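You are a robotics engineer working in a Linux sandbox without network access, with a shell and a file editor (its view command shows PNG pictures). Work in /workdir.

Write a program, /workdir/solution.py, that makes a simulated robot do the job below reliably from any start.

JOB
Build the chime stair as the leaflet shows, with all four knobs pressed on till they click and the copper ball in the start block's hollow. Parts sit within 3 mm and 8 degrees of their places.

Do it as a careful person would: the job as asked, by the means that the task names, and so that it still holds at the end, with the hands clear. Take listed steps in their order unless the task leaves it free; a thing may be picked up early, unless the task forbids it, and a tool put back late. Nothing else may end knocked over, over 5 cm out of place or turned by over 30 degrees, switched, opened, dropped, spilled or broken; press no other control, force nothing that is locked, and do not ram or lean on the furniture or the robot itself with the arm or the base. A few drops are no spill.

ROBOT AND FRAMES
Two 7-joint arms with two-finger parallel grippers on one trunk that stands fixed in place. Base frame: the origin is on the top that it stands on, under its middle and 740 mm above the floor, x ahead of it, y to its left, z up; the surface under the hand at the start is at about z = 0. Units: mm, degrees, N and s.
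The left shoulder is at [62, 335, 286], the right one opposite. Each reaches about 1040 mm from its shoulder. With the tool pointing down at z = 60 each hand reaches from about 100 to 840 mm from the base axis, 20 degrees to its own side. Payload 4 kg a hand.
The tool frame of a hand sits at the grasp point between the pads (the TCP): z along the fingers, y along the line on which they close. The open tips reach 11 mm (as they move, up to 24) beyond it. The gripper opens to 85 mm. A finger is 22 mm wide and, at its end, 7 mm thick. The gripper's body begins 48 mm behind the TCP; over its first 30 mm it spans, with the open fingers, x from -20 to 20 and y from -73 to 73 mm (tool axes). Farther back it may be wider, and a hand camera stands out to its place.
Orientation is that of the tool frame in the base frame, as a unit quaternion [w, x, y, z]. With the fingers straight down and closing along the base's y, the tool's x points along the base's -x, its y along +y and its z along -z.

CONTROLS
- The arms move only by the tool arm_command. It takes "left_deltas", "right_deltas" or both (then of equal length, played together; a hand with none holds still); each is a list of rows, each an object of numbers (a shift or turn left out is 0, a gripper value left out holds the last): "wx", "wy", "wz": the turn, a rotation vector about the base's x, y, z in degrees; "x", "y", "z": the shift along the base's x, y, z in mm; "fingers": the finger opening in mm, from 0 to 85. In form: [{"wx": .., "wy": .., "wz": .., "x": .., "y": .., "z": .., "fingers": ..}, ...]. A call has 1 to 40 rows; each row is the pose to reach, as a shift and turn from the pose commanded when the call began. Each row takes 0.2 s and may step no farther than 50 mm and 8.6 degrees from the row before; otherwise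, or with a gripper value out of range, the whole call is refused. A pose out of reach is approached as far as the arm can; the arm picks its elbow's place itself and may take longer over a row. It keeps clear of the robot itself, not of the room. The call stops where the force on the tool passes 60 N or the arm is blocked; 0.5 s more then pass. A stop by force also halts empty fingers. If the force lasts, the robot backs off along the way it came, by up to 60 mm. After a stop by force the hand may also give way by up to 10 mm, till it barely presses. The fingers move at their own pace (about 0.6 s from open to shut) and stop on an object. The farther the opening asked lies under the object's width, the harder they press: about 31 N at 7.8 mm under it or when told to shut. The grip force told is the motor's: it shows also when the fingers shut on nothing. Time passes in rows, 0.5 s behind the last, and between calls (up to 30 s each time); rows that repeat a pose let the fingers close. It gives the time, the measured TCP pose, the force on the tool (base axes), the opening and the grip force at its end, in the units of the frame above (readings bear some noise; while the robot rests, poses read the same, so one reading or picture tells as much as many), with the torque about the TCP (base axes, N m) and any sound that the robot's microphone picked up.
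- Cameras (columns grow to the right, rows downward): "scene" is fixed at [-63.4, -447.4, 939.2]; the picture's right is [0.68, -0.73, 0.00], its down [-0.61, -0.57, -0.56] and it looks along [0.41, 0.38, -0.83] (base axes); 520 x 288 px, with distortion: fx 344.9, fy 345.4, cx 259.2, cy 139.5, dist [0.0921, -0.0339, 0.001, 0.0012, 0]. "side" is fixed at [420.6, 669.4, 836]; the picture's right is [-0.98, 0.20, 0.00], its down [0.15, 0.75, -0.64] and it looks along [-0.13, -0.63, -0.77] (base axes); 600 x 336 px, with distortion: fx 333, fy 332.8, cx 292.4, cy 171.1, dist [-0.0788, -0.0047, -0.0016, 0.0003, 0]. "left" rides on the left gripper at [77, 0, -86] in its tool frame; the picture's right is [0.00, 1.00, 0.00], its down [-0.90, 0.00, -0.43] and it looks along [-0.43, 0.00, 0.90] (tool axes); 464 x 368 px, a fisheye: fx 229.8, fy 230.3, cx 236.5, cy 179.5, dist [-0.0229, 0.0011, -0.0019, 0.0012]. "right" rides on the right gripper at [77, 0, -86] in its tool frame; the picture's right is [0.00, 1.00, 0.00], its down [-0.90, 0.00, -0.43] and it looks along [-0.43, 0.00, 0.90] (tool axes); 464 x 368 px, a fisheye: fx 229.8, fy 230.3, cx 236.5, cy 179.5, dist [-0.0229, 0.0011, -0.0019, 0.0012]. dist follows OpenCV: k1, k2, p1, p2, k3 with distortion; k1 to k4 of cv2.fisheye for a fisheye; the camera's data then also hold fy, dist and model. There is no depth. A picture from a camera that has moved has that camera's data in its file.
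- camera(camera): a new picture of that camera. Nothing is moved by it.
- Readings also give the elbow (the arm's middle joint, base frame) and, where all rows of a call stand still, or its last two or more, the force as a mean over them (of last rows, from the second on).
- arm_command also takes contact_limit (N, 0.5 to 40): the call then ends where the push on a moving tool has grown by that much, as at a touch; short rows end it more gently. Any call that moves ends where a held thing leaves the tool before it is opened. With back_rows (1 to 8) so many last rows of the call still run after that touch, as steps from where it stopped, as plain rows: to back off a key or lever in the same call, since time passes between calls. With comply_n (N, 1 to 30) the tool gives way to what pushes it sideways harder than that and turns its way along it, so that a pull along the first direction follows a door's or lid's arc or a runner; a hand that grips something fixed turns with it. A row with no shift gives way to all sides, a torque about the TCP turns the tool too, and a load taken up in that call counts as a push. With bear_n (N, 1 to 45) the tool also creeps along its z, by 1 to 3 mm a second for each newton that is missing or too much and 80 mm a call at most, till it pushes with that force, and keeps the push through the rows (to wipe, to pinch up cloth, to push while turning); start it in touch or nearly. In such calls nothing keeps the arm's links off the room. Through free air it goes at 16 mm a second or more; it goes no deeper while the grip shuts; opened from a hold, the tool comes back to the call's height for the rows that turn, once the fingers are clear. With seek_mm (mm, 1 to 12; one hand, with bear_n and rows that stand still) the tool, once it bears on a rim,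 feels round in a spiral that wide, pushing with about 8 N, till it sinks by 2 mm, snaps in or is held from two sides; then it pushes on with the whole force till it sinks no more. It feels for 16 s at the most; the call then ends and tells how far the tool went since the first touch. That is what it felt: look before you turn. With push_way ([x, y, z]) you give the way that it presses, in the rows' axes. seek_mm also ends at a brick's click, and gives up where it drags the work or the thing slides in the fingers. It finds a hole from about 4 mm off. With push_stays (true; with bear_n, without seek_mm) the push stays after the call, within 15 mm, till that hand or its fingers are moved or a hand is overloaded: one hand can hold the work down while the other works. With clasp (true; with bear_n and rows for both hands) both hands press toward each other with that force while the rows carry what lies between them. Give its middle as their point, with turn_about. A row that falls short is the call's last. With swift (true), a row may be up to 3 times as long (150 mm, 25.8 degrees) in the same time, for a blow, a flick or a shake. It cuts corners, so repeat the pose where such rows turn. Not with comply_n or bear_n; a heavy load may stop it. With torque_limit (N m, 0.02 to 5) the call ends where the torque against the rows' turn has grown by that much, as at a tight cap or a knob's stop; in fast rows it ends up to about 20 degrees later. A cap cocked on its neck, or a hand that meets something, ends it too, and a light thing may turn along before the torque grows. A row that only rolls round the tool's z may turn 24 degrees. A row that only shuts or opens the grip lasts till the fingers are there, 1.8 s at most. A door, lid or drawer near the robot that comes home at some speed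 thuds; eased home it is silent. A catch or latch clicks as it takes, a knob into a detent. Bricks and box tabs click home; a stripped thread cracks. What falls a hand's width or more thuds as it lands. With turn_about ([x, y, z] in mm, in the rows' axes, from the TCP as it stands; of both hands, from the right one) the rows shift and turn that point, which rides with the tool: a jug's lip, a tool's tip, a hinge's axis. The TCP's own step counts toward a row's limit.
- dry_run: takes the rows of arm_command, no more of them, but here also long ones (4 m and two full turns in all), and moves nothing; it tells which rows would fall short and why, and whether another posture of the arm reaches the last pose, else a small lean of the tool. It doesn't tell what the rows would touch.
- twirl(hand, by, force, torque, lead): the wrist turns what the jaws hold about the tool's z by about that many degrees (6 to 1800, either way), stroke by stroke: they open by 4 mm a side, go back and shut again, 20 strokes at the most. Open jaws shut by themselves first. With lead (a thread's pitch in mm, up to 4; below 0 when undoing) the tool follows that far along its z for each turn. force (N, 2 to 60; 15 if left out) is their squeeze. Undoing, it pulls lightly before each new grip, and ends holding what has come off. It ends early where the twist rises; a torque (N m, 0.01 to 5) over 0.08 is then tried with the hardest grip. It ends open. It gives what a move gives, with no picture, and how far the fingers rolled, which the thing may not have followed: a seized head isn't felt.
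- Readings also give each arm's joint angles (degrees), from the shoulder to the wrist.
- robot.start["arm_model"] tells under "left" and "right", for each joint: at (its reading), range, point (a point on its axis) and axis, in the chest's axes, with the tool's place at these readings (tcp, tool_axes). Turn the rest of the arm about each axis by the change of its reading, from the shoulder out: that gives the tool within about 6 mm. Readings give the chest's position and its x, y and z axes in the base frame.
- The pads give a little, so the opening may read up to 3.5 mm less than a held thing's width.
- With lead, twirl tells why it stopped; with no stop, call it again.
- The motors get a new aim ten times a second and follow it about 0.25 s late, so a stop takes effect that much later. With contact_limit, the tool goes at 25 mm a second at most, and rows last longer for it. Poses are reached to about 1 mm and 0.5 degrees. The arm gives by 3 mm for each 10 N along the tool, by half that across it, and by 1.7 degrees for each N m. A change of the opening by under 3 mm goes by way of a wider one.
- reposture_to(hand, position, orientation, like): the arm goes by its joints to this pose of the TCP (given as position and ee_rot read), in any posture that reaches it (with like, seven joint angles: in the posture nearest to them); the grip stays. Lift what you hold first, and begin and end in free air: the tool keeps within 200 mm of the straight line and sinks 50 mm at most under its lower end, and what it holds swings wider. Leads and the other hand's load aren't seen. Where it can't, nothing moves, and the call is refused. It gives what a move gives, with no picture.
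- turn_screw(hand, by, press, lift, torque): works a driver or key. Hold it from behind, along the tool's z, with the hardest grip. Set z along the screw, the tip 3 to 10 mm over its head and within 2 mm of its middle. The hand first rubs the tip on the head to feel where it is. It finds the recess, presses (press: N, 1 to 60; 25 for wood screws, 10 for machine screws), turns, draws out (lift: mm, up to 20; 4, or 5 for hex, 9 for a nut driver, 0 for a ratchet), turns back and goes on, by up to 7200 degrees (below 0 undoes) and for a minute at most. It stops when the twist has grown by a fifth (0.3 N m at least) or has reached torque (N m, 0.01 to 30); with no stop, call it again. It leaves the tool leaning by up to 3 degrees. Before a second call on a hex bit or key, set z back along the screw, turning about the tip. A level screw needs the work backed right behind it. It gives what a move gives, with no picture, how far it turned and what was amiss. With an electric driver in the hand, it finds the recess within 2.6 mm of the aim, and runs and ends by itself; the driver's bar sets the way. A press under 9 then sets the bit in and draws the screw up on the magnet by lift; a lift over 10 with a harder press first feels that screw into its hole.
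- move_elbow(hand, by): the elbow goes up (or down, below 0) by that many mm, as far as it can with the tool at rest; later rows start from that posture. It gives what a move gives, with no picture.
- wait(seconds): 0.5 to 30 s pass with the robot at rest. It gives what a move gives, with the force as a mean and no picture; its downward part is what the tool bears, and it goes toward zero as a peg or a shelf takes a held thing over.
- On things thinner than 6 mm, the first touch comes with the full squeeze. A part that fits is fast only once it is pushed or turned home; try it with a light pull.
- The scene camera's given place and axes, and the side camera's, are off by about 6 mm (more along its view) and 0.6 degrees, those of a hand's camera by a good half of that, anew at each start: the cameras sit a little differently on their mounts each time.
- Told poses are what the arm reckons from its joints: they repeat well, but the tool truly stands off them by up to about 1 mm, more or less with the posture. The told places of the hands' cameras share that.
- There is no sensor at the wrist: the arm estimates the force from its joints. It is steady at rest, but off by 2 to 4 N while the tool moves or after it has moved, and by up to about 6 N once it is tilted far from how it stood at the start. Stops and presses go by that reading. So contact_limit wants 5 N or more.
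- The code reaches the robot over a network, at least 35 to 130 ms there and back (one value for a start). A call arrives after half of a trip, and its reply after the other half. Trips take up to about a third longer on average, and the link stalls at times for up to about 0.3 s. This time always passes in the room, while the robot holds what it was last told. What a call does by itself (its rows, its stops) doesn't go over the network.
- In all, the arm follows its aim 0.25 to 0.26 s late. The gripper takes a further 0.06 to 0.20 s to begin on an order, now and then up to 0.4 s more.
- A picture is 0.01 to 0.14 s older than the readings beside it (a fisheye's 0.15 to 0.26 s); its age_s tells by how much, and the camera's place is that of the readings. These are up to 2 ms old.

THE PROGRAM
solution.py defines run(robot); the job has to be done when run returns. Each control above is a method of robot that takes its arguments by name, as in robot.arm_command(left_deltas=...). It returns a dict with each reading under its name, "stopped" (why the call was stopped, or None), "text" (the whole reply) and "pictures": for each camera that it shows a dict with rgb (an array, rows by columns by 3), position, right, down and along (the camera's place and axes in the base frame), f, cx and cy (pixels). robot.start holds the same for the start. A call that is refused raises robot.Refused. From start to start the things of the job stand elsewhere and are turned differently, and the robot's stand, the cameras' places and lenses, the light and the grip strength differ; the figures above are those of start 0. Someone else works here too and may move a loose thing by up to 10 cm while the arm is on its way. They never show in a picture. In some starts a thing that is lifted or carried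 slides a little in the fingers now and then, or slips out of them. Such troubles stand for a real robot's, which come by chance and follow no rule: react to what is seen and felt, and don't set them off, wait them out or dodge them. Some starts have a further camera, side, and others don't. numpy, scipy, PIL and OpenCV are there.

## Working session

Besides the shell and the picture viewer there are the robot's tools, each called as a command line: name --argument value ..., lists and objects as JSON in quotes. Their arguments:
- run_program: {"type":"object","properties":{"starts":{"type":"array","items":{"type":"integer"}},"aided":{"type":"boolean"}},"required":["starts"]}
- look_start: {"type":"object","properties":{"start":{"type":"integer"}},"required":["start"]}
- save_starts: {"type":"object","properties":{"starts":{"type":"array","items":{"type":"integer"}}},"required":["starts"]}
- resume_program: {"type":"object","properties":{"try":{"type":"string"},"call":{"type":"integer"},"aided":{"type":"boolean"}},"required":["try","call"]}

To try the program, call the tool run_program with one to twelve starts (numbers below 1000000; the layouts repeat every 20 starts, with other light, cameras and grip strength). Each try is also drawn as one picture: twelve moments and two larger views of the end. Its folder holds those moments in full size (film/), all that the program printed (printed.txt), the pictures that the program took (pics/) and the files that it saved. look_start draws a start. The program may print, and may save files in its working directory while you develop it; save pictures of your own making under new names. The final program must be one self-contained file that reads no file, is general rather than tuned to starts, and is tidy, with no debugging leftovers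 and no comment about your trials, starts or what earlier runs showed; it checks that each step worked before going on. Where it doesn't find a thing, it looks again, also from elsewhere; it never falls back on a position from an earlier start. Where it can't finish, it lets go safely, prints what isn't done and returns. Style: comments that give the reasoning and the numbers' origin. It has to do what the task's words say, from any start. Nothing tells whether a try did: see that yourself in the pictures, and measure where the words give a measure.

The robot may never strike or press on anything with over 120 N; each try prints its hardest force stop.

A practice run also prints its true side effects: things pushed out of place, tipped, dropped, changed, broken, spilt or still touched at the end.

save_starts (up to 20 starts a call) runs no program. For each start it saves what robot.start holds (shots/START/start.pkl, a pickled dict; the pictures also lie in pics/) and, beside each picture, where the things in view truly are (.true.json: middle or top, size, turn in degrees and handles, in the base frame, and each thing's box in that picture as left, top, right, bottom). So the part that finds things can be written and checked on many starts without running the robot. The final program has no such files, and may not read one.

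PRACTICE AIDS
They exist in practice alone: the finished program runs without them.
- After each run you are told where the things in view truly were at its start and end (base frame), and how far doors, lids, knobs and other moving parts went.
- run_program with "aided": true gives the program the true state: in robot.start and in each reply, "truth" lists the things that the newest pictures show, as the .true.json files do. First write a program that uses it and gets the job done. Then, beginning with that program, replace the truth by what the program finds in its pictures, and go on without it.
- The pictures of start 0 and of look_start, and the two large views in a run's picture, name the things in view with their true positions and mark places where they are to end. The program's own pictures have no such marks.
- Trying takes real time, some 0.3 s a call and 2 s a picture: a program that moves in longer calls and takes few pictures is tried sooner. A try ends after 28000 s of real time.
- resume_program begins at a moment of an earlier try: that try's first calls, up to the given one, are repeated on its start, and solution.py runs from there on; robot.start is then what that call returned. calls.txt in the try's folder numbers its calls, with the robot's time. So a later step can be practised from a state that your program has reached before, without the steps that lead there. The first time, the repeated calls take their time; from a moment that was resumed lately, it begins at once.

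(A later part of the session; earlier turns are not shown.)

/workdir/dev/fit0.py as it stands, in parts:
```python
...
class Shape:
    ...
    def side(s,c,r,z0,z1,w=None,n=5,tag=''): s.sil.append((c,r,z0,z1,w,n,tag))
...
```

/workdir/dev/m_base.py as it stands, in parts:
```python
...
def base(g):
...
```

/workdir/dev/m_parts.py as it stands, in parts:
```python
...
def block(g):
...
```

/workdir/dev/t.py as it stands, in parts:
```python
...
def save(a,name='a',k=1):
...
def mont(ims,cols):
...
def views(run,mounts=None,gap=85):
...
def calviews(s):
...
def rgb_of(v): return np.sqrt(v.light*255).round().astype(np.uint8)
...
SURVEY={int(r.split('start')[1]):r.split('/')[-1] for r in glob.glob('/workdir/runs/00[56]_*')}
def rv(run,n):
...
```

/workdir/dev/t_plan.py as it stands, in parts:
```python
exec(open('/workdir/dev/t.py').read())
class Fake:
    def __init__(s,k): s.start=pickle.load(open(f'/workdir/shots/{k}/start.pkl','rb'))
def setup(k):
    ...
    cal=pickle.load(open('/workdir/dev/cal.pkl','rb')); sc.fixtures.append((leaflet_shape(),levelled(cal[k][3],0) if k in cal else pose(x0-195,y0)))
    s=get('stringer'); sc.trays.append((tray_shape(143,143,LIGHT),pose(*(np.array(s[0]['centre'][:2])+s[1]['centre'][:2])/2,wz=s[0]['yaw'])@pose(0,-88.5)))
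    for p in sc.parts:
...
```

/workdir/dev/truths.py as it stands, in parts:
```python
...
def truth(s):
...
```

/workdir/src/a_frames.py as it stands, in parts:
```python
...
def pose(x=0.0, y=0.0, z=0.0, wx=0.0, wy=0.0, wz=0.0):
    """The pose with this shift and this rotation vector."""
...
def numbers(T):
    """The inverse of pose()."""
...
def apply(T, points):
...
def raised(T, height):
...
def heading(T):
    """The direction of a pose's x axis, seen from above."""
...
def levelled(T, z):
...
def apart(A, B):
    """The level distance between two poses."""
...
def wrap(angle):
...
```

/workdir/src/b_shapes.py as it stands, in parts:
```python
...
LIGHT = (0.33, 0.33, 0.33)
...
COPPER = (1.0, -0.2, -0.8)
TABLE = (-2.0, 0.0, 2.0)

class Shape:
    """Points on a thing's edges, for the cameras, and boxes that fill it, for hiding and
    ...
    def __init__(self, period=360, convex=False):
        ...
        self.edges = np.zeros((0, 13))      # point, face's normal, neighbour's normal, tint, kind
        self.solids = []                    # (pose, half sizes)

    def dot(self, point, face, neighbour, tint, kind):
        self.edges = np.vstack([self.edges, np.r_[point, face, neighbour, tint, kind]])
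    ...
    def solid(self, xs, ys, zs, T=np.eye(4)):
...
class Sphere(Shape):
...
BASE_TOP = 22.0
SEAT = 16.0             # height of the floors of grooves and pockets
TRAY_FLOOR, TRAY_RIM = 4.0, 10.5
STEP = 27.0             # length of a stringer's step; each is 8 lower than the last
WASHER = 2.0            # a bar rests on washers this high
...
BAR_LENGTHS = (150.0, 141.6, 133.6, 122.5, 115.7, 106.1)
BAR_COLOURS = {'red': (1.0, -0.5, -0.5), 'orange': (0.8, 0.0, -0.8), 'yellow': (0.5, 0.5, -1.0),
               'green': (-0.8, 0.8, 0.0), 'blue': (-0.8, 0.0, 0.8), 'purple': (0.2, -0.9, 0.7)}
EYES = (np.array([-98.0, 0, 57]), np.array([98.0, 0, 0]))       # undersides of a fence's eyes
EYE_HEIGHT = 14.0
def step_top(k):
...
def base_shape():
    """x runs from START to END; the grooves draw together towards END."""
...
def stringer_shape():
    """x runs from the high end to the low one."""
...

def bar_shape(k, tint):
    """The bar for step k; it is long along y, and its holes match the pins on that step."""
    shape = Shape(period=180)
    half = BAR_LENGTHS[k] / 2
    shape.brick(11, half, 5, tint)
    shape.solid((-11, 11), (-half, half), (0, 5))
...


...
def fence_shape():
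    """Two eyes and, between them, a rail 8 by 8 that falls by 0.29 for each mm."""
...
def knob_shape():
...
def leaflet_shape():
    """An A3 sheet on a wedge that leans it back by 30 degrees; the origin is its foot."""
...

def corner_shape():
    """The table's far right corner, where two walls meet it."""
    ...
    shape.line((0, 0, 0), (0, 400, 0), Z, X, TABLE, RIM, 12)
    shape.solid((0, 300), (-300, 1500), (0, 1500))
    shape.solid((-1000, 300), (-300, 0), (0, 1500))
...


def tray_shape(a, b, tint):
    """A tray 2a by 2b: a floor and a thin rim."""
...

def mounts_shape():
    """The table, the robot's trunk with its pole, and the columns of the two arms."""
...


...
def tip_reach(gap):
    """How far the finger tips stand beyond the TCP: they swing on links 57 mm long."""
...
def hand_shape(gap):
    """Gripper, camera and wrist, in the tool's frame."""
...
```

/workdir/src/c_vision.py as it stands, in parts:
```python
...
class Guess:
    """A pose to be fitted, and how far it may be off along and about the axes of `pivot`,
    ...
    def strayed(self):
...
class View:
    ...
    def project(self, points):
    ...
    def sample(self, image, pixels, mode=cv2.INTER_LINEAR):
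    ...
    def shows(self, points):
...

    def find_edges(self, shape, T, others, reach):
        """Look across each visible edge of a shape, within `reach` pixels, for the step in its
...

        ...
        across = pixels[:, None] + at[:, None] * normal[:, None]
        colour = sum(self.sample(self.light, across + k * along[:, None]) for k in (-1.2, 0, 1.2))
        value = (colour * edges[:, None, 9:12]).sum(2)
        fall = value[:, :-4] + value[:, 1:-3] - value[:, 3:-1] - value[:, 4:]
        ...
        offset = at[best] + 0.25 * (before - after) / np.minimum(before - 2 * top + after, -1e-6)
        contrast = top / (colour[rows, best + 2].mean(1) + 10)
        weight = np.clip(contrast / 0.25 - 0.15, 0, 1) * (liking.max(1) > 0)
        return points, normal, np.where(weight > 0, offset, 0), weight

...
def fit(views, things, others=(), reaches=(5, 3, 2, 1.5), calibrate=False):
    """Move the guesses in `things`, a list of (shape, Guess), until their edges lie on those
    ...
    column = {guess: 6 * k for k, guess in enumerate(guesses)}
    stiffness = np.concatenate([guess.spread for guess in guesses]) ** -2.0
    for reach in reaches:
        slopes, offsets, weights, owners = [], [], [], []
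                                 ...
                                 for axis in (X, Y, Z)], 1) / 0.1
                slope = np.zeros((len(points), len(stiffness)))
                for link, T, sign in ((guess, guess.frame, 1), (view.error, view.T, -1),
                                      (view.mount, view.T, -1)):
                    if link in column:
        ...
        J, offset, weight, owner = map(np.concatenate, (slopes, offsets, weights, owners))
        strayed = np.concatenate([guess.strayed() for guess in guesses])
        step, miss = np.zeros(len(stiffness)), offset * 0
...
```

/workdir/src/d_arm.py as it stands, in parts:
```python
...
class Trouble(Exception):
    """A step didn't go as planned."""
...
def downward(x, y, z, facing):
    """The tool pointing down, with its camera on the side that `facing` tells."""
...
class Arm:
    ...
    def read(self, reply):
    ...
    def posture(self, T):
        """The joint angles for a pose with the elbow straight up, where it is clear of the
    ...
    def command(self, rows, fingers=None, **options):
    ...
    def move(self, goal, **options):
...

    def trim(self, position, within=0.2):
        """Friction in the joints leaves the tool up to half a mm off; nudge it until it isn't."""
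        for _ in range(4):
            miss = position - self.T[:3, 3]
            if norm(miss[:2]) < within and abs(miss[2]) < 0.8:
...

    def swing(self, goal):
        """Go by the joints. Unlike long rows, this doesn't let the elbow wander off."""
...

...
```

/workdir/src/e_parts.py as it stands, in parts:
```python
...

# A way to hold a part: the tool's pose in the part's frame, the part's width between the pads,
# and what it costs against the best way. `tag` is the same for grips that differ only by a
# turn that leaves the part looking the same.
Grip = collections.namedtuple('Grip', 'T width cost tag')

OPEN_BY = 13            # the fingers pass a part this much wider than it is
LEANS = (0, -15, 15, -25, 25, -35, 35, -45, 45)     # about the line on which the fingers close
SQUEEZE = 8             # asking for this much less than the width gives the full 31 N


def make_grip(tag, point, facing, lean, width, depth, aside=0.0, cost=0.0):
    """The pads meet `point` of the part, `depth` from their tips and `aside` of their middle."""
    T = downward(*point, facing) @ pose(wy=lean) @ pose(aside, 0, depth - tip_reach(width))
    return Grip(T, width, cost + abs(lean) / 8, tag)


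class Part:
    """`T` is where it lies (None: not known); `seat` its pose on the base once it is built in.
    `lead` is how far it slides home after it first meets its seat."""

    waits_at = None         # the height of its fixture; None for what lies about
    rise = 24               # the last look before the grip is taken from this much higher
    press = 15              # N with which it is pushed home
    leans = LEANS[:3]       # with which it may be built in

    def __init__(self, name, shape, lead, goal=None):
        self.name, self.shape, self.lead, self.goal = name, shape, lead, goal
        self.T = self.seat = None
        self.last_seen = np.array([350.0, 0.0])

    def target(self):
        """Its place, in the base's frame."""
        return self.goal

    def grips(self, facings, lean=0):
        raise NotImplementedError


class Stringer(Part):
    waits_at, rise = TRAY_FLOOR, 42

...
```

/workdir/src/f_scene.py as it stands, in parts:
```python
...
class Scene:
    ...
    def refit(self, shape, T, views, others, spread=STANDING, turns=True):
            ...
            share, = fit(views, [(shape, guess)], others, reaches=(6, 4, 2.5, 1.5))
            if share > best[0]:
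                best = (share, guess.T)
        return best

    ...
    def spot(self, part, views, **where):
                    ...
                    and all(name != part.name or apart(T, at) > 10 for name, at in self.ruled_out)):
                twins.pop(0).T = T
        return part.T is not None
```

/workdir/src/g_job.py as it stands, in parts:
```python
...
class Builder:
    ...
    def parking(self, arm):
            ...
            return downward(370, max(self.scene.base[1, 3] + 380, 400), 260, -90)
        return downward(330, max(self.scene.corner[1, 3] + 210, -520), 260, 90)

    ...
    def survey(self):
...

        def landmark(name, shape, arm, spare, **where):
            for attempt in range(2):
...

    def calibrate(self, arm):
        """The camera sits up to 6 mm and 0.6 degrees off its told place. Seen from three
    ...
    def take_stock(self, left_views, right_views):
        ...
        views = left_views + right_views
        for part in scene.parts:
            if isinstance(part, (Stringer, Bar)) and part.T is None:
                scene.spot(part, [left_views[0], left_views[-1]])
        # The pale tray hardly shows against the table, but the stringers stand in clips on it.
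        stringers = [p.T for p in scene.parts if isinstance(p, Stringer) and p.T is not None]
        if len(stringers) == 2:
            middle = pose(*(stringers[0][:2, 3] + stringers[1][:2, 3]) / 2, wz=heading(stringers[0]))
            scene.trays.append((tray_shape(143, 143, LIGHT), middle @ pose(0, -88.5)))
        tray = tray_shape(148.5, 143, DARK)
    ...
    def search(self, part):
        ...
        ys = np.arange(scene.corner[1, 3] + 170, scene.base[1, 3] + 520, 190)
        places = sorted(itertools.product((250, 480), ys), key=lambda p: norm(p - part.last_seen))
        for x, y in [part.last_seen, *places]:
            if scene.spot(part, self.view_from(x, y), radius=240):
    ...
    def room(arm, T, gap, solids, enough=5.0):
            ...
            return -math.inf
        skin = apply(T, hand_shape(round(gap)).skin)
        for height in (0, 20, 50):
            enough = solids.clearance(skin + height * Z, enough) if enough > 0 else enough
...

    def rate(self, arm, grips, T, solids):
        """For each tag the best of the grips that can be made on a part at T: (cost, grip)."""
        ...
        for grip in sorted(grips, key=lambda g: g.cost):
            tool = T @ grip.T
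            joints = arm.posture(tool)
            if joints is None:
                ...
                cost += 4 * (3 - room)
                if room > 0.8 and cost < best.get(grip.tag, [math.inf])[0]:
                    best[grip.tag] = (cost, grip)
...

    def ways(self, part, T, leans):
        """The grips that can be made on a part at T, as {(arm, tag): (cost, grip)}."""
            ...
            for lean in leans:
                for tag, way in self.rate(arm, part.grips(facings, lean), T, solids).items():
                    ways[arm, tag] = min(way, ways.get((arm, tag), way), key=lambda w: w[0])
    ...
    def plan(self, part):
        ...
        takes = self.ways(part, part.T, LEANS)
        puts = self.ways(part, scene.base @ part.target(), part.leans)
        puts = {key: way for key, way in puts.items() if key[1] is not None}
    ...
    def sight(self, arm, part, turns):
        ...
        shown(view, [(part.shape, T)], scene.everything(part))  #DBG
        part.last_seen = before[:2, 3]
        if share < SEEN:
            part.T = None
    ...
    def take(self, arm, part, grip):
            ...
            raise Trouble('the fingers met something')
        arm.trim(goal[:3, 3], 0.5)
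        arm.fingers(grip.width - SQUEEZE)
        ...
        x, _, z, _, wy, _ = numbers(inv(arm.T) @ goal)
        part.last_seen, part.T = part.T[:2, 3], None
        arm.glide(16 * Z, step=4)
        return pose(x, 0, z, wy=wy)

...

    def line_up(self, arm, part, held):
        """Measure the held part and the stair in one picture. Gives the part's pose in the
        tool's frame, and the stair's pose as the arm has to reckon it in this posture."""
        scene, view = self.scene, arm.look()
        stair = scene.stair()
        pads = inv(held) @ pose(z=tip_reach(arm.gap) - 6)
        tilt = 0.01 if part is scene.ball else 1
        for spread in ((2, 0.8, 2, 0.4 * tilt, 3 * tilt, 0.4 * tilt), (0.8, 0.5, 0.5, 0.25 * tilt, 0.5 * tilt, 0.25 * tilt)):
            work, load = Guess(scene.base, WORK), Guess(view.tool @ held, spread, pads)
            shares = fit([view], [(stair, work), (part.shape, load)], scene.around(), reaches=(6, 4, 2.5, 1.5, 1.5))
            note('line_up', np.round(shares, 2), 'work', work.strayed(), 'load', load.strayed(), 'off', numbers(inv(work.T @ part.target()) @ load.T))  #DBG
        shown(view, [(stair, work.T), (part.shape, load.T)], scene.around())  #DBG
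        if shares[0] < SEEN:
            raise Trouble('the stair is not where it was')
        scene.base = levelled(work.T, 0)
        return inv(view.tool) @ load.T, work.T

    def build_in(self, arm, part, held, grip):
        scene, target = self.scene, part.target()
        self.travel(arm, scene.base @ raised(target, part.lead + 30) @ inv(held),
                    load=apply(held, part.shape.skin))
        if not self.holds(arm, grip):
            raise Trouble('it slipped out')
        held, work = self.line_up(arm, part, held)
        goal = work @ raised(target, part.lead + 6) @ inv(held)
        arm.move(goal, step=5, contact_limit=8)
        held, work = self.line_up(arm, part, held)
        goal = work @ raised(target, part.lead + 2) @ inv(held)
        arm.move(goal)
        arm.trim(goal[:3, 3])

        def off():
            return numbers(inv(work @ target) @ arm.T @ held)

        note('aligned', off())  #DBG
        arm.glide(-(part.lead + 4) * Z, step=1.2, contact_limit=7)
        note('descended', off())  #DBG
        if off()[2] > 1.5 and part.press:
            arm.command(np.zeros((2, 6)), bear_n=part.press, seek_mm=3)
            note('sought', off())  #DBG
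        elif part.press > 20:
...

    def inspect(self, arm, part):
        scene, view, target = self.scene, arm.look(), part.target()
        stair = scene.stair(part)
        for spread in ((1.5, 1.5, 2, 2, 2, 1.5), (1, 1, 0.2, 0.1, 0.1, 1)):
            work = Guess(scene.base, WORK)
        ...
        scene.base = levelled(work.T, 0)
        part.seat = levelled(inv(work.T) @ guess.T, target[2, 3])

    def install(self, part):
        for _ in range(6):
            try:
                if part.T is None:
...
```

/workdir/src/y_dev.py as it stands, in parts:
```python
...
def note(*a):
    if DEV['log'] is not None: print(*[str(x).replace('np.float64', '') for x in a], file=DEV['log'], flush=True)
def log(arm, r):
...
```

```bash
cd /workdir; cat > dev/ed.py <<'E'
def sub(p,a,b,c=1):
    p='/workdir/src/'+p; s=open(p).read(); assert a in s,(p,a[:80]); open(p,'w').write(s.replace(a,b,c))
def between(p,a,z,b):
    p='/workdir/src/'+p; s=open(p).read(); i=s.index(a); j=s.index(z,i) if z else len(s); open(p,'w').write(s[:i]+b+s[j:])
E
python3 - <<'E'
exec(open('/workdir/dev/ed.py').read())
B='b_shapes.py'
sub(B,"TABLE = (-2.0, 0.0, 2.0)","TABLE = (-2.0, 0.0, 1.2)")
sub(B,"        self.solids = []                    # (pose, half sizes)\n","        self.solids = []                    # (pose, half sizes)\n        self.hue = None                     # in degrees, where only its colour tells it from others\n")
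sub(B,'''BAR_COLOURS = {'red': (1.0, -0.5, -0.5), 'orange': (0.8, 0.0, -0.8), 'yellow': (0.5, 0.5, -1.0),
               'green': (-0.8, 0.8, 0.0), 'blue': (-0.8, 0.0, 0.8), 'purple': (0.2, -0.9, 0.7)}''','''BAR_COLOURS = {         # hue and tint
    'red': (2, (1.0, -0.5, -0.5)), 'orange': (27, (0.8, 0.0, -0.8)),
    'yellow': (53, (0.5, 0.5, -1.0)), 'green': (136, (-0.8, 0.8, 0.0)),
    'blue': (220, (-0.8, 0.0, 0.8)), 'purple': (272, (0.2, -0.9, 0.7))}''')
sub(B,"def bar_shape(k, tint):","def bar_shape(k, hue, tint):")
sub(B,"    half = BAR_LENGTHS[k] / 2\n","    shape.hue, half = hue, BAR_LENGTHS[k] / 2\n")
sub(B,"def mounts_shape():",'''def pale_tray_shape():
    """Two rails run along it, on which the bars lie."""
    shape = tray_shape(143, 143, LIGHT)
    for y in (-81, -41):
        shape.solid((-140, 140), (y - 3, y + 3), (0, RAILS))
    return shape


def mounts_shape():''')
sub(B,"TRAY_FLOOR, TRAY_RIM = 4.0, 10.5","TRAY_FLOOR, TRAY_RIM, RAILS = 4.0, 10.5, 13.0")
C='c_vision.py'
sub(C,'''        colour = sum(self.sample(self.light, across + k * along[:, None]) for k in (-1.2, 0, 1.2))
''','''        # On the shiny ball, the highlight would outweigh the outline in linear light.
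        shiny = isinstance(shape, Sphere)
        image = self.log if shiny else self.light
        colour = sum(self.sample(image, across + k * along[:, None]) for k in (-1.2, 0, 1.2))
''')
sub(C,"        contrast = top / (colour[rows, best + 2].mean(1) + 10)\n","        contrast = top / (3 if shiny else colour[rows, best + 2].mean(1) + 10)\n")
sub(C,"    def find_edges(self",'''    def hue_miss(self, shape, T):
        """How far the hue of a shape's middle is from what it should be. Where a channel is
        burnt out, the hue is false; so the dimmer half of the points is asked."""
        points = apply(T, shape.skin * [0.6, 0.8, 1])
        points = points[self.shows(points)]
        if len(points) < len(shape.skin) / 4:
            return math.nan
        rgb = np.sqrt(self.sample(self.light, self.project(points[:, None]))[:, 0])
        dim = np.median(rgb[rgb.max(1) <= np.median(rgb.max(1))], axis=0)
        return abs(wrap(cv2.cvtColor(dim[None, None], cv2.COLOR_RGB2HSV)[0, 0, 0] - shape.hue))

    def find_edges(self''')
sub(C,'''    stiffness = np.concatenate([guess.spread for guess in guesses]) ** -2.0
''','''    # Blur and shadows make a thing look a little fatter or leaner than it is, which must not be
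    # taken for its distance. So each gets one more unknown: that growth, of 0.3 pixels or so.
    growth = np.zeros(len(things))
    stiffness = np.concatenate([*(guess.spread for guess in guesses), growth + 0.3]) ** -2.0
''')
sub(C,"                slope = np.zeros((len(points), len(stiffness)))\n","                slope = np.zeros((len(points), len(stiffness)))\n                slope[:, k - len(things)] = 1\n")
sub(C,"[guess.strayed() for guess in guesses])","[*(guess.strayed() for guess in guesses), growth])")
F='f_scene.py'
sub(F,'''            if share > best[0]:
''','''            if shape.hue is not None:       # red, orange and yellow lie only 25 degrees apart
                misses = [view.hue_miss(shape, guess.T) for view in views]
                share *= math.exp(-(np.nanmin([*misses, 180]) / (22 if shape.hue < 90 else 60)) ** 4)
            if share > best[0]:
''')
E_='e_parts.py'
between(E_,"# A way to hold a part",None,'''# A way to hold a part: the tool's pose in the part's frame, the part's width between the pads,
# and what it costs against the best way. A deep grip is the safest, as a part may slide in the
# fingers; where it leaves them no room at the seat, the part is let go `short` above that.
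# `tag` is the same for grips that differ only by a turn that leaves the part looking the same.
Grip = collections.namedtuple('Grip', 'T width short cost tag')

OPEN_BY = 13            # the fingers pass a part this much wider than it is
SQUEEZE = 8             # asking for this much less than the width gives the full 31 N
LEANS = (0, -15, 15, -25, 25, -35, 35, -45, 45)     # about the line on which the fingers close


def make_grip(tag, point, facing, lean, width, depth, aside=0.0, short=0.0, cost=0.0):
    """The pads meet `point` of the part `aside` of their middle. Their lowest corner comes
    `depth` under it."""
    sine, cosine = math.sin(math.radians(lean)), math.cos(math.radians(lean))
    depth = (depth - 11 * abs(sine) + aside * sine) / cosine
    T = downward(*point, facing) @ pose(wy=lean) @ pose(aside, 0, depth - tip_reach(width))
    return Grip(T, width, short, cost + abs(lean) / 8, tag)


class Part:
    """`T` is where it lies (None: not known); `seat` its pose on the base once it is built in.
    `lead` is how far it slides home after it first meets its seat."""

    waits_at = None         # the height of its fixture; None for what lies about
    rise = 24               # the last look before the grip is taken from this much higher
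    leans = LEANS[:3]       # with which it may be built in
    crown = None            # where closed fingers can press it home

    def __init__(self, name, shape, lead, goal=None):
        self.name, self.shape, self.lead, self.goal = name, shape, lead, goal
        self.T = self.seat = None
        self.last_seen = pose(350)

    def target(self):
        """Its place, in the base's frame."""
        return self.goal

    def grips(self, facings, lean):
        raise NotImplementedError


class Stringer(Part):
    waits_at, rise = TRAY_FLOOR, 48

    def __init__(self, groove):
        super().__init__('stringer', stringer_shape(), BASE_TOP - SEAT, groove)

    def grips(self, facings, lean):
        """Over its centre of mass; the camera sees more of it from the low end."""
        return [make_grip((facing, lean), (-13.5, 0, 34), facing, lean, 12, 16, cost=facing / 180)
                for facing in (0, 180)]


class Bar(Part):
    waits_at, crown = RAILS, (0, 0, 5)

    def __init__(self, colour, stringers):
        self.step, self.stringers = list(BAR_COLOURS).index(colour), stringers
        super().__init__(colour + ' bar', bar_shape(self.step, *BAR_COLOURS[colour]), 12 - WASHER)

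    def target(self):
        pin = ((self.step - 2.5) * 27.1, 0, step_top(self.step) + WASHER)
        right, left = sorted((apply(s.seat, pin) for s in self.stringers), key=lambda p: p[1])
        return pose(*(left + right) / 2, wz=math.degrees(math.atan2(*(left - right)[1::-1])) - 90)

    def grips(self, facings, lean):
        """One finger comes down over the next lower bar, which is 3 mm under this one."""
        return [make_grip((facing, lean, under), (0, 0, 2.5), facing, lean, 22, 2.5 + under,
                          short=max(0, under - 1.2), cost=(7 - under) / 2)
                for facing in (90, -90) for under in (7, 1, -1.2)]


class EndPiece(Part):
    """The start block or the end box. Each has two posts for the fences."""

    def __init__(self, name, shape, x, length, height, post):
        super().__init__(name, shape, BASE_TOP - SEAT, pose(x, 0, SEAT))
        self.length, self.height, self.post = length, height, post
        self.depth = min(height - 9, 24)
        self.rise = self.depth + 14

    def collar(self, side):
        """The foot of one of its posts, in the base's frame."""
        return apply(self.seat, (self.post[0], 16 * side, self.post[1]))

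    def grips(self, facings, lean):
        """In place there is no room for a finger between it and the bars, so a grip along its
        length (tag None) serves only for moving it."""
        point = (0, 0, self.height - self.depth / 2)
        sides = [((0, lean), 0, 50), ((180, lean), 180, 50), (None, 90, self.length), (None, 270, self.length)]
        return [make_grip(tag, point, facing, lean, width, self.depth / 2) for tag, facing, width in sides]


class Fence(Part):
    waits_at, rise, crown = 10.0, 30, (0, 0, 43.3)

    def __init__(self, side, block, box):
        super().__init__('fence', fence_shape(), 22.5)
        self.side, self.block, self.box = side, block, box

    def target(self):
        high, low = self.block.collar(self.side), self.box.collar(self.side)
        yaw = math.degrees(math.atan2(*(low - high)[1::-1]))
        return pose(*((high + low) / 2)[:2], low[2], wz=yaw)

    def grips(self, facings, lean):
        """Over the middle of a bar, so that the tips clear the next higher one, and off the
        rail's middle towards the camera, so that this sees an eye from above."""
        return [make_grip((facing, lean), (x, 0, 36 - 0.29 * x), facing, lean, 8, 14, short=9.5)
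                for x, facing in ((13.5, 0), (-13.5, 180))]


class Round(Part):
    """A part that can be taken from any side."""

    leans = LEANS[:1]

    def grips(self, facings, lean):
        """Off-centre and shallow grips are for when it lies against something."""
        return [make_grip((depth, aside, lean * self.upright), (0, 0, self.waist), facing, lean,
                          self.width, depth, aside, self.short(depth),
                          abs(aside) / 4 + (self.depths[0] - depth) / 2)
                for facing in facings for depth in self.depths for aside in (0, -4, 4, -7, 7)]

    def short(self, depth):
        return 0


class Ball(Round):
    width, waist, depths, upright = 13, 6.5, (5.0, 3.0), False

    def __init__(self, block):
        super().__init__('ball', Sphere(6.5, COPPER), 6)
        self.block = block

    def target(self):
        return self.block.seat @ pose(-12, 0, 72)

    def short(self, depth):
        """The tips stop 1.5 mm over the block."""
        return depth + 1


class Knob(Round):
    width, waist, depths, upright = 15, 9.0, (7.5, 4.5, 1.0), True
    crown = (0, 0, 13)

    def __init__(self, piece, side):
        super().__init__('knob', knob_shape(), 22.5 - EYE_HEIGHT)
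        self.piece, self.side = piece, side

    def target(self):
        return pose(*self.piece.collar(self.side) + EYE_HEIGHT * Z)
''')
G='g_job.py'
sub(G,"        return downward(330, max(self.scene.corner[1, 3] + 210, -520), 260, 90)","        return downward(330, min(self.scene.base[1, 3] - 360, -330), 260, 90)")
between(G,"        def landmark(name","    def calibrate(self",'''        def landmark(name, shape, pictures, arm, elsewhere, beyond=0, **where):
            for attempt in range(2):
                for _, T in scene.find(shape, pictures, 0, scene.fixtures, ROUGH, **where):
                    if T[0, 3] > beyond:
                        return levelled(T, 0)
                if attempt == 0:
                    arm.swing(elsewhere)
                    pictures = [arm.look()]
            raise Trouble(f'the {name} was not found')

        middle = downward(330, 30, 280, 180)
        scene.base = landmark('base', base_shape(), first, self.left, middle, centre=(300, 0))
        leaflet, corner = leaflet_shape(), corner_shape()
        foot = landmark('leaflet', leaflet, first, self.left, middle, centre=(520, 50), yaws=(0,))
        scene.fixtures.append((leaflet, foot))
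        self.right.swing(self.parking(self.right))
        views[self.right].append(self.right.look())
        scene.corner = landmark("table's corner", corner, views[self.right], self.right,
                                downward(400, -330, 300, 130), foot[0, 3] + 140,
                                centre=(700, -600), yaws=(0,))
        scene.fixtures.append((corner, scene.corner))

        for arm in self.arms:
            views[arm] += self.calibrate(arm)
        self.park()
        self.take_stock(views[self.left], views[self.right])

''')
sub(G,"(tray_shape(143, 143, LIGHT), middle","(pale_tray_shape(), middle")
between(G,"        for part in scene.parts:\n            if isinstance(part, (Stringer, Bar))","        # The pale tray",'''        for part in scene.parts:
            if isinstance(part, (Stringer, Bar)) and part.T is None:
                scene.spot(part, [left_views[0], left_views[-1]])
            if isinstance(part, Stringer) and part.T is not None:
                for bar in scene.parts:     # they lie the same way round, letters and all
                    if isinstance(bar, Bar):
                        bar.last_seen = part.T
''')
sub(G,"key=lambda p: norm(p - part.last_seen))\n        for x, y in [part.last_seen, *places]:","key=lambda p: apart(pose(*p), part.last_seen))\n        for x, y in [part.last_seen[:2, 3], *places]:")
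sub(F,"                twins.pop(0).T = T\n",'''                twin = twins.pop(0)
                flipped = part.shape.period == 180 and T[:2, 0] @ twin.last_seen[:2, 0] < 0
                twin.T = T @ pose(wz=180 * flipped)
''')
sub(G,'''        skin = apply(T, hand_shape(round(gap)).skin)
        for height in (0, 20, 50):''','''        skin = apply(T, hand_shape(round(gap)).skin)
        for height in (1.5, 20, 50):        # the tips may come close to what is under them''')
sub(G,"def rate(self, arm, grips, T, solids):","def rate(self, arm, grips, T, solids, seated=False):")
sub(G,"            tool = T @ grip.T\n","            tool = raised(T @ grip.T, grip.short * seated)\n")
sub(G,"if room > 0.8 and","if room > 1.6 and")
sub(G,"def ways(self, part, T, leans):","def ways(self, part, T, leans, seated=False):")
sub(G,"part.grips(facings, lean), T, solids).items()","part.grips(facings, lean), T, solids, seated).items()")
sub(G,"part.target(), part.leans)","part.target(), part.leans, seated=True)")
sub(G,"        part.last_seen = before[:2, 3]\n","        part.last_seen = before\n")
sub(G,"        part.last_seen, part.T = part.T[:2, 3], None\n        arm.glide(16 * Z, step=4)\n","        part.last_seen, part.T = part.T, None\n        arm.glide(16 * Z, step=4)\n")
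between(G,"    def line_up(self","    def inspect(self",'''    def line_up(self, arm, part, held):
        """Measure the held part and the stair in one picture. Gives the part's pose in the
        tool's frame, and the stair's pose as the arm has to reckon it in this posture."""
        scene, view = self.scene, arm.look()
        stair = scene.stair()
        pads = inv(held) @ pose(z=tip_reach(arm.gap) - 8)
        tilt = 0.01 if part is scene.ball else 1
        work = Guess(scene.base, WORK)
        share, = fit([view], [(stair, work)], scene.around() + [(part.shape, view.tool @ held)])
        # It may have slid down in the fingers, or swung between them.
        best = (-1, None)
        for slid in (0, 4, 8, 12):
            load = Guess(raised(view.tool @ held, -slid), (0.6, 0.5, 2, 0.3 * tilt, 3 * tilt, 0.3 * tilt), pads)
            met, = fit([view], [(part.shape, load)], scene.around() + [(stair, work.T)], reaches=(6, 4, 2.5, 1.5, 1.5))
            if met > best[0] + 0.04:
                best = (met, load.T)
        note('line_up', round(share, 2), round(best[0], 2), 'work', work.strayed(), 'load', numbers(inv(view.tool @ held @ pads) @ best[1] @ pads), 'off', numbers(inv(work.T @ part.target()) @ best[1]))  #DBG
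        shown(view, [(stair, work.T), (part.shape, best[1])], scene.around())  #DBG
        if share < SEEN:
            raise Trouble('the stair is not where it was')
        scene.base = levelled(work.T, 0)
        return inv(view.tool) @ best[1], work.T

    def keep_hold(self, arm, part, held, grip):
        part.last_seen = arm.T @ held
        if not self.holds(arm, grip):
            arm.look()  #DBG
            raise Trouble('it slipped out')

    def build_in(self, arm, part, held, grip):
        scene, target = self.scene, part.target()
        self.travel(arm, scene.base @ raised(target, part.lead + 30) @ inv(held),
                    load=apply(held, part.shape.skin))
        self.keep_hold(arm, part, held, grip)
        held, work = self.line_up(arm, part, held)
        arm.move(work @ raised(target, part.lead + 6) @ inv(held), step=5, contact_limit=8)

        def off():
            return numbers(inv(work @ target) @ arm.T @ held)

        for attempt in range(4):
            self.keep_hold(arm, part, held, grip)
            held, work = self.line_up(arm, part, held)
            if off()[2] < grip.short + 1:
                break
            above = work @ raised(target, part.lead + 2)
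            arm.move(above @ inv(held))
            arm.trim(above[:3, 3], held[:3, 3])
            note('aligned', off())  #DBG
            arm.glide(-(off()[2] - (grip.short or -2)) * Z, step=1.2, contact_limit=7)
            note('descended', off())  #DBG
            if off()[2] > grip.short + 1.2 and attempt > 0:
                arm.command(np.zeros((2, 6)), bear_n=12, seek_mm=3, push_way=[0, 0, -1])
                note('sought', off())  #DBG
            if isinstance(part, Knob):
                arm.command(np.zeros((6, 6)), bear_n=25)
                note('pressed', off())  #DBG
                break
            if off()[2] < grip.short + 1.2:
                break
        self.keep_hold(arm, part, held, grip)
        arm.fingers(grip.width + OPEN_BY - 3)
        arm.glide(55 * Z, step=12)
        self.inspect(arm, part)
        if part.crown is not None:
            self.press(arm, part)

    def press(self, arm, part):
        """Press a part home with the closed fingers, and feel how high it stands."""
        crown = apply(self.scene.base @ part.seat, part.crown)
        goal = downward(*crown + tip_reach(0) * Z, heading(arm.T))
        if arm.posture(goal) is None:
            return
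        arm.move(raised(goal, 12), fingers=0, step=12)
        arm.glide(-14 * Z, step=1.2, contact_limit=7)
        note('felt', arm.T[:3, 3] - goal[:3, 3], arm.force)  #DBG
        if isinstance(part, Knob):
            arm.command(np.zeros((8, 6)), bear_n=40)
            note('felt', arm.T[:3, 3] - goal[:3, 3], arm.force)  #DBG
        arm.glide(20 * Z, step=10)

''')
sub(G,"        for spread in ((1.5, 1.5, 2, 2, 2, 1.5), (1, 1, 0.2, 0.1, 0.1, 1)):","        for spread in ((1.5, 1.5, 3, 2, 2, 1.5), (1, 1, 0.2, 0.1, 0.1, 1)):")
sub(G,"        part.seat = levelled(inv(work.T) @ guess.T, target[2, 3])","        part.seat = levelled(inv(work.T) @ guess.T, target[2, 3]) if isinstance(part, (Stringer, EndPiece)) else target")
sub(G,"arm.trim(goal[:3, 3], 0.5)","arm.trim(goal[:3, 3], within=0.5)")
sub(G,"        for _ in range(6):\n            try:","        for _ in range(4):\n            try:")
between('d_arm.py',"    def trim(self","    def swing(",'''    def trim(self, position, point=(0, 0, 0), within=0.2):
        """Friction in the joints leaves the tool up to half a mm off. Nudge it until `point`,
        which rides with it, is at `position`."""
        for _ in range(4):
            miss = position - apply(self.T, point)
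            if norm(miss[:2]) < within and abs(miss[2]) < 0.8:
                return
            self.glide(0.8 * miss)

''')
E
sed -i 's/tray_shape(143,143,LIGHT),pose/pale_tray_shape(),pose/' dev/t_plan.py
cat > dev/t_survey.py <<'E'
exec(open('/workdir/dev/t.py').read())
class Fake:
    def __init__(s,k): s.start=pickle.load(open(f'/workdir/shots/{k}/start.pkl','rb'))
for k in [int(a) for a in sys.argv[1:]]:
    t0=time.time(); b=Builder(Fake(k)); sc=b.scene; V,cal=calviews(k); U=views(SURVEY[k]); sc.base=cal[2]
    f=sc.find(leaflet_shape(),U[:2],0,sc.fixtures,ROUGH,centre=(520,50),yaws=(0,)); foot=levelled(f[0][1],0); sc.fixtures.append((leaflet_shape(),foot))
    c=[(round(s,2),T[:2,3].round()) for s,T in sc.find(corner_shape(),U[1:3],0,sc.fixtures,ROUGH,centre=(700,-600),yaws=(0,)) if T[0,3]>foot[0,3]+140]
    if c: sc.corner=pose(*c[0][1]); sc.fixtures.append((corner_shape(),sc.corner))
    out=['leaf %.2f'%f[0][0],str(foot[:2,3].round()),'corner',str(c[:2]).replace('np.float64','').replace('array','')]
    if 'STOCK' in os.environ:
        b.take_stock([V[0],V[3],V[4],V[6],V[7]],[V[1],V[2],V[8],V[9],V[11]]); tr=truth(k)
        for p in sc.parts:
            if p.T is None: out.append(p.name+'?'); continue
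            m=[t for t in tr if p.name.replace(' bar',' chime') in t['name'] and norm(p.T[:2,3]-t['centre'][:2])<4]
            if not m: out.append('%s(%d,%d)'%(p.name,*p.T[:2,3]))
            else:
                e=norm(p.T[:2,3]-m[0]['centre'][:2]); a=wrap(heading(p.T)-m[0]['yaw']) if p.shape.period else 0
                if e>1.5 or abs(a)>2: out.append('%s~%.1f,%.0f'%(p.name,e,a))
        out.append('trays %d'%len(sc.trays))
    print(k,*out,'%.0fs'%(time.time()-t0),flush=True)
E
ls runs | grep -E '^00[56]' | tr '\n' ' '; export OMP_NUM_THREADS=1 OPENBLAS_NUM_THREADS=1; (STOCK=1 timeout 550 python3 dev/t_survey.py 1 2 3 4 5 7 8 > /tmp/o1 2>&1 &) ; STOCK=1 timeout 550 python3 dev/t_survey.py 9 10 13 16 17 18 19 > /tmp/o2 2>&1; sleep 15; cat /tmp/o1 /tmp/o2
```

```text
005_start1 005_start2 005_start3 005_start4 006_start10 006_start13 006_start16 006_start17 006_start18 006_start19 006_start5 006_start7 006_start8 006_start9 1 leaf 0.76 [543. -13.] corner [((0.62), ([ 735., -631.]))] blue bar~1.8,1 red bar~1.9,1 start block~1.8,1 ball(359,293) knob~1.6,0 knob? trays 2 64s
2 leaf 0.91 [546. -53.] corner [((0.83), ([ 750., -631.])), ((0.64), ([ 739., -448.]))] trays 2 61s
3 leaf 0.86 [535. -17.] corner [((0.64), ([ 747., -459.])), ((0.54), ([ 731., -656.]))] end box? knob(579,-290) trays 2 60s
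4 leaf 0.74 [ 534. -222.] corner [((0.88), ([ 742., -734.]))] stringer~1.7,-0 purple bar~3.5,-0 blue bar~1.6,-0 green bar~3.5,-1 orange bar~3.2,-0 red bar~2.5,0 ball(255,193) knob? knob? trays 2 61s
5 leaf 0.94 [484. -51.] corner [((0.76), ([ 685., -685.])), ((0.55), ([ 697., -514.]))] green bar~1.8,-0 orange bar~1.7,0 ball(175,138) knob(264,-560) trays 2 63s
7 leaf 0.95 [531. -18.] corner [((0.72), ([ 733., -680.])), ((0.67), ([ 740., -510.]))] knob(581,-294) trays 2 64s
8 leaf 0.95 [483.  26.] corner [((0.57), ([ 694., -426.]))] end box~1.8,-0 ball(307,248) fence~2.0,-1 fence~1.8,-1 knob~2.1,0 knob~1.9,0 trays 2 65s
9 leaf 0.90 [531. 100.] corner [((0.77), ([ 740., -532.])), ((0.64), ([ 739., -555.]))] stringer~1.5,1 blue bar~1.6,1 end box~1.8,1 knob~2.2,0 knob(608,-217) trays 2 62s
10 leaf 0.89 [532. 214.] corner [((0.8), ([ 733., -434.])), ((0.59), ([ 731., -456.]))] green bar~1.9,-0 end box~2.6,0 knob(299,-332) trays 2 58s
13 leaf 0.92 [535.  78.] corner [((0.63), ([ 729., -626.]))] start block~2.0,0 ball(302,180) knob~3.0,0 knob~1.5,0 trays 2 61s
16 leaf 0.86 [541. 114.] corner [((0.64), ([ 731., -553.])), ((0.56), ([ 736., -685.]))] blue bar~1.7,-1 yellow bar~1.7,-1 trays 2 58s
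17 leaf 0.90 [ 532. -108.] corner [((0.9), ([ 737., -733.])), ((0.56), ([ 732., -553.]))] green bar~1.8,-0 orange bar~2.2,0 knob(184,-468) trays 2 63s
18 leaf 0.94 [491.  19.] corner [((0.75), ([ 686., -586.])), ((0.59), ([ 695., -426.]))] start block~2.3,-0 fence~2.0,-0 knob~1.6,0 trays 2 65s
19 leaf 0.85 [ 526. -107.] corner [((0.81), ([ 728., -733.])), ((0.63), ([ 728., -559.]))] green bar~1.6,-0 ball~1.7,0 knob(172,-454) trays 2 62s
```

```bash
cd /workdir; python3 - <<'E'
exec(open('/workdir/dev/t.py').read())
ims=[]
for k in (1,2,3,5,7,8,9,10,13,16,18,19):
    U=views(SURVEY[k]); v=U[2]; u,w=np.meshgrid(np.arange(0,850,2.5),np.arange(-100,-900,-2.5)); im=v.sample(rgb_of(v),v.project(np.dstack([u,w,0*u]))); cv2.putText(im,str(k),(4,16),0,.6,(255,0,255),2); ims.append(im)
save(mont(ims,4))
E
```

```text
(no output)
```

View /workdir/pics/a.png

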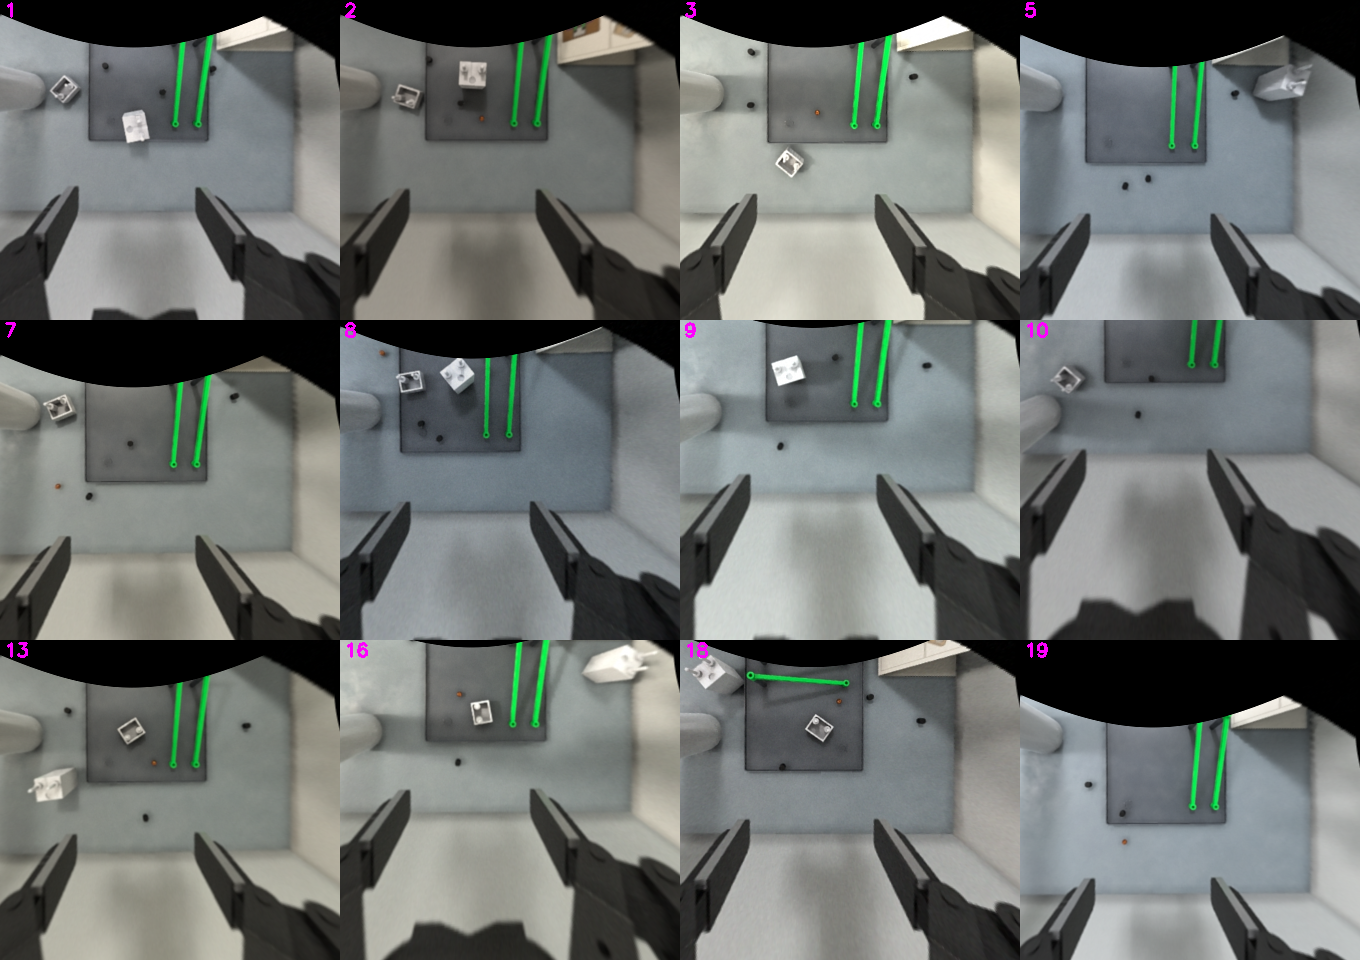

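```bash
cd /workdir; python3 - <<'E'
exec(open('/workdir/dev/ed.py').read())
B='b_shapes.py'
sub(B,"TABLE = (-2.0, 0.0, 1.2)\n","")
between(B,"def corner_shape","    shape.solid((0, 300)",'''def walls_shape():
    """The two walls that meet at the table's far right corner."""
    shape = Shape()
''')
sub('c_vision.py',"    def find_edges(self",'''    def table_corner(self):
        """The table is bluer than the walls, by 10 to 20 percent. Ahead and to the right, find
        where that ends. None if the picture doesn't show it."""
        xs, ys = np.arange(150.0, 900, 5), np.arange(-200.0, -900, -5)
        pixels = self.project(np.dstack([*np.meshgrid(xs, ys), np.zeros((len(ys), len(xs)))]))
        blue = self.sample(self.log @ np.float32([-1, 0.5, 0.5]), pixels)
        free = self.sample(self.free, pixels, cv2.INTER_NEAREST) > 0

        def foot(ticks, lines, masks):
            # The upper quartile of a line is the table's, even if a tray lies across most of it.
            profile = [np.percentile(line[mask], 75) if mask.sum() > 8 else math.nan
                       for line, mask in zip(lines, masks)]
            fall = np.nan_to_num(np.convolve(profile, [-1] * 6 + [1] * 6, 'valid') / 6)
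            return ticks[fall.argmax() + 5] if fall.max() > 0.04 else None

        y = foot(ys, blue[:, xs < 650], free[:, xs < 650])
        if y is None:
            return None
        rows = (ys > y + 20) & (ys < y + 250)
        x = foot(xs[xs > 600], blue[rows][:, xs > 600].T, free[rows][:, xs > 600].T)
        return None if x is None else pose(x, y)

    def find_edges(self''')
G='g_job.py'
between(G,"        def landmark(name","        for arm in self.arms:\n            views[arm] += self.cal",'''        def landmark(name, shape, **where):
            found = scene.find(shape, first, 0, scene.fixtures, ROUGH, **where)
            if not found:
                self.left.swing(downward(330, 30, 280, 180))
                found = scene.find(shape, [self.left.look()], 0, scene.fixtures, ROUGH, **where)
            if not found:
                raise Trouble(f'the {name} was not found')
            return levelled(found[0][1], 0)

        scene.base = landmark('base', base_shape(), centre=(300, 0))
        leaflet = leaflet_shape()
        scene.fixtures.append((leaflet, landmark('leaflet', leaflet, centre=(520, 50), yaws=(0,))))
        self.right.swing(self.parking(self.right))
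        views[self.right].append(self.right.look())
        scene.corner = views[self.right][-1].table_corner()
        if scene.corner is None:
            self.right.swing(raised(self.parking(self.right), 100) @ pose(wz=30))
            scene.corner = self.right.look().table_corner()
            self.right.swing(self.parking(self.right))
        if scene.corner is None:
            raise Trouble("the table's corner was not found")
        scene.fixtures.append((walls_shape(), scene.corner))
        note('corner', scene.corner[:2, 3])  #DBG

''')
E
sed -i 's/corner_shape()/walls_shape()/' dev/t_plan.py dev/t_survey.py
python3 - <<'E'
exec(open('/workdir/dev/t.py').read())
for k in sorted(SURVEY):
    U=views(SURVEY[k]); print(k,[None if c is None else c[:2,3] for c in (U[2].table_corner(),U[1].table_corner())],[t['centre'][1]+310-633 for t in truth(k) if 'fence' in t['name']][0])
for r in (0,4,8,10): print(r,rv('007_start%d'%r,3).table_corner()[:2,3])
E
```

```text
1 [array([ 730., -625.]), None] -633.0
2 [array([ 730., -625.]), None] -633.0
3 [array([ 725., -630.]), None] -633.0
4 [array([ 735., -730.]), None] -733.0
5 [array([ 680., -680.]), None] -683.0
7 [array([ 725., -680.]), None] -683.0
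8 [array([ 675., -575.]), array([ 675., -560.])] -611.0
9 [array([ 730., -530.]), array([ 730., -530.])] -533.0
10 [array([ 725., -430.]), array([ 725., -430.])] -433.0
13 [array([ 720., -625.]), None] -633.0
16 [array([ 725., -525.]), array([ 725., -525.])] -533.0
17 [array([ 735., -730.]), None] -733.0
18 [None, None] -536.0
19 [array([ 720., -730.]), None] -733.0
0 [ 730. -625.]
4 [ 735. -730.]
8 [ 675. -575.]
10 [ 725. -430.]
```

```bash
cd /workdir; python3 - <<'E'
exec(open('/workdir/dev/t.py').read())
def prof(v,tint,q,axis,y0):
    xs, ys = np.arange(150.0, 900, 5), np.arange(-200.0, -900, -5)
    px = v.project(np.dstack([*np.meshgrid(xs, ys), np.zeros((len(ys), len(xs)))])); b=v.sample(v.log@np.float32(tint),px); fr=v.sample(v.free,px,cv2.INTER_NEAREST)>0
    if axis==0: t,L,M=ys,b[:,xs<650],fr[:,xs<650]
    else: r=(ys>y0+20)&(ys<y0+250); t,L,M=xs[xs>600],b[r][:,xs>600].T,fr[r][:,xs>600].T
    p=[np.percentile(l[m],q) if m.sum()>8 else np.nan for l,m in zip(L,M)]
    return t[5:-6],np.nan_to_num(np.convolve(p,[-1]*6+[1]*6,'valid')/6)
Y={1:-628,2:-628,3:-628,4:-730,5:-680,7:-680,8:-578,9:-530,10:-430,13:-628,16:-528,17:-730,18:-580,19:-730}
for k in sorted(SURVEY):
    v=views(SURVEY[k])[2]; o=[]
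    for axis,tr in ((0,Y[k]),(1,680 if k in(5,8,18) else 728)):
        t,c=prof(v,(-1,.5,.5),75,axis,Y[k]); t,b=prof(v,(.33,.33,.33),75,axis,Y[k]); near=np.abs(t-tr)<15; far=np.abs(t-tr)>35; s=c-.25*b
        o.append('chroma %.3f/%.3f bright %.2f/%.2f sum %.3f/%.3f'%(c[near].max(),c[far].max(),(-b)[near].max(),(-b)[far].max(),s[near].max(),s[far].max()))
    print(k,*o,sep=' | ')
E
```

```text
1 | chroma 0.052/0.005 bright 0.17/0.08 sum 0.077/0.021 | chroma 0.093/0.002 bright 0.25/0.10 sum 0.138/0.023
2 | chroma 0.068/0.005 bright 0.18/0.16 sum 0.099/0.039 | chroma 0.085/0.002 bright 0.21/0.13 sum 0.117/0.028
3 | chroma 0.043/0.005 bright 0.15/0.12 sum 0.069/0.034 | chroma 0.089/0.002 bright 0.29/0.08 sum 0.150/0.013
4 | chroma 0.076/0.006 bright 0.20/0.47 sum 0.116/0.107 | chroma 0.087/0.004 bright 0.12/0.17 sum 0.111/0.047
5 | chroma 0.075/0.002 bright 0.19/0.27 sum 0.114/0.029 | chroma 0.082/0.002 bright 0.19/0.07 sum 0.106/0.016
7 | chroma 0.068/0.005 bright 0.17/0.35 sum 0.091/0.076 | chroma 0.077/0.002 bright 0.24/0.08 sum 0.111/0.015
8 | chroma 0.071/0.003 bright 0.21/0.15 sum 0.104/0.035 | chroma 0.086/0.003 bright 0.28/0.04 sum 0.139/0.009
9 | chroma 0.060/0.006 bright 0.13/0.10 sum 0.073/0.026 | chroma 0.087/0.002 bright 0.22/0.14 sum 0.126/0.029
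10 | chroma 0.065/0.004 bright 0.17/0.08 sum 0.095/0.016 | chroma 0.091/0.004 bright 0.22/0.06 sum 0.120/0.012
13 | chroma 0.052/0.005 bright 0.18/0.09 sum 0.080/0.024 | chroma 0.087/0.005 bright 0.25/0.06 sum 0.125/0.010
16 | chroma 0.042/0.006 bright 0.15/0.13 sum 0.065/0.033 | chroma 0.086/0.003 bright 0.29/0.04 sum 0.144/0.005
17 | chroma 0.067/0.004 bright 0.17/0.07 sum 0.098/0.020 | chroma 0.100/0.001 bright 0.16/0.13 sum 0.129/0.031
18 | chroma 0.059/0.188 bright 0.18/0.21 sum 0.092/0.202 | chroma 0.095/0.002 bright 0.23/0.08 sum 0.133/0.015
19 | chroma 0.065/0.004 bright 0.15/0.12 sum 0.091/0.021 | chroma 0.088/0.001 bright 0.24/0.04 sum 0.130/0.008
```

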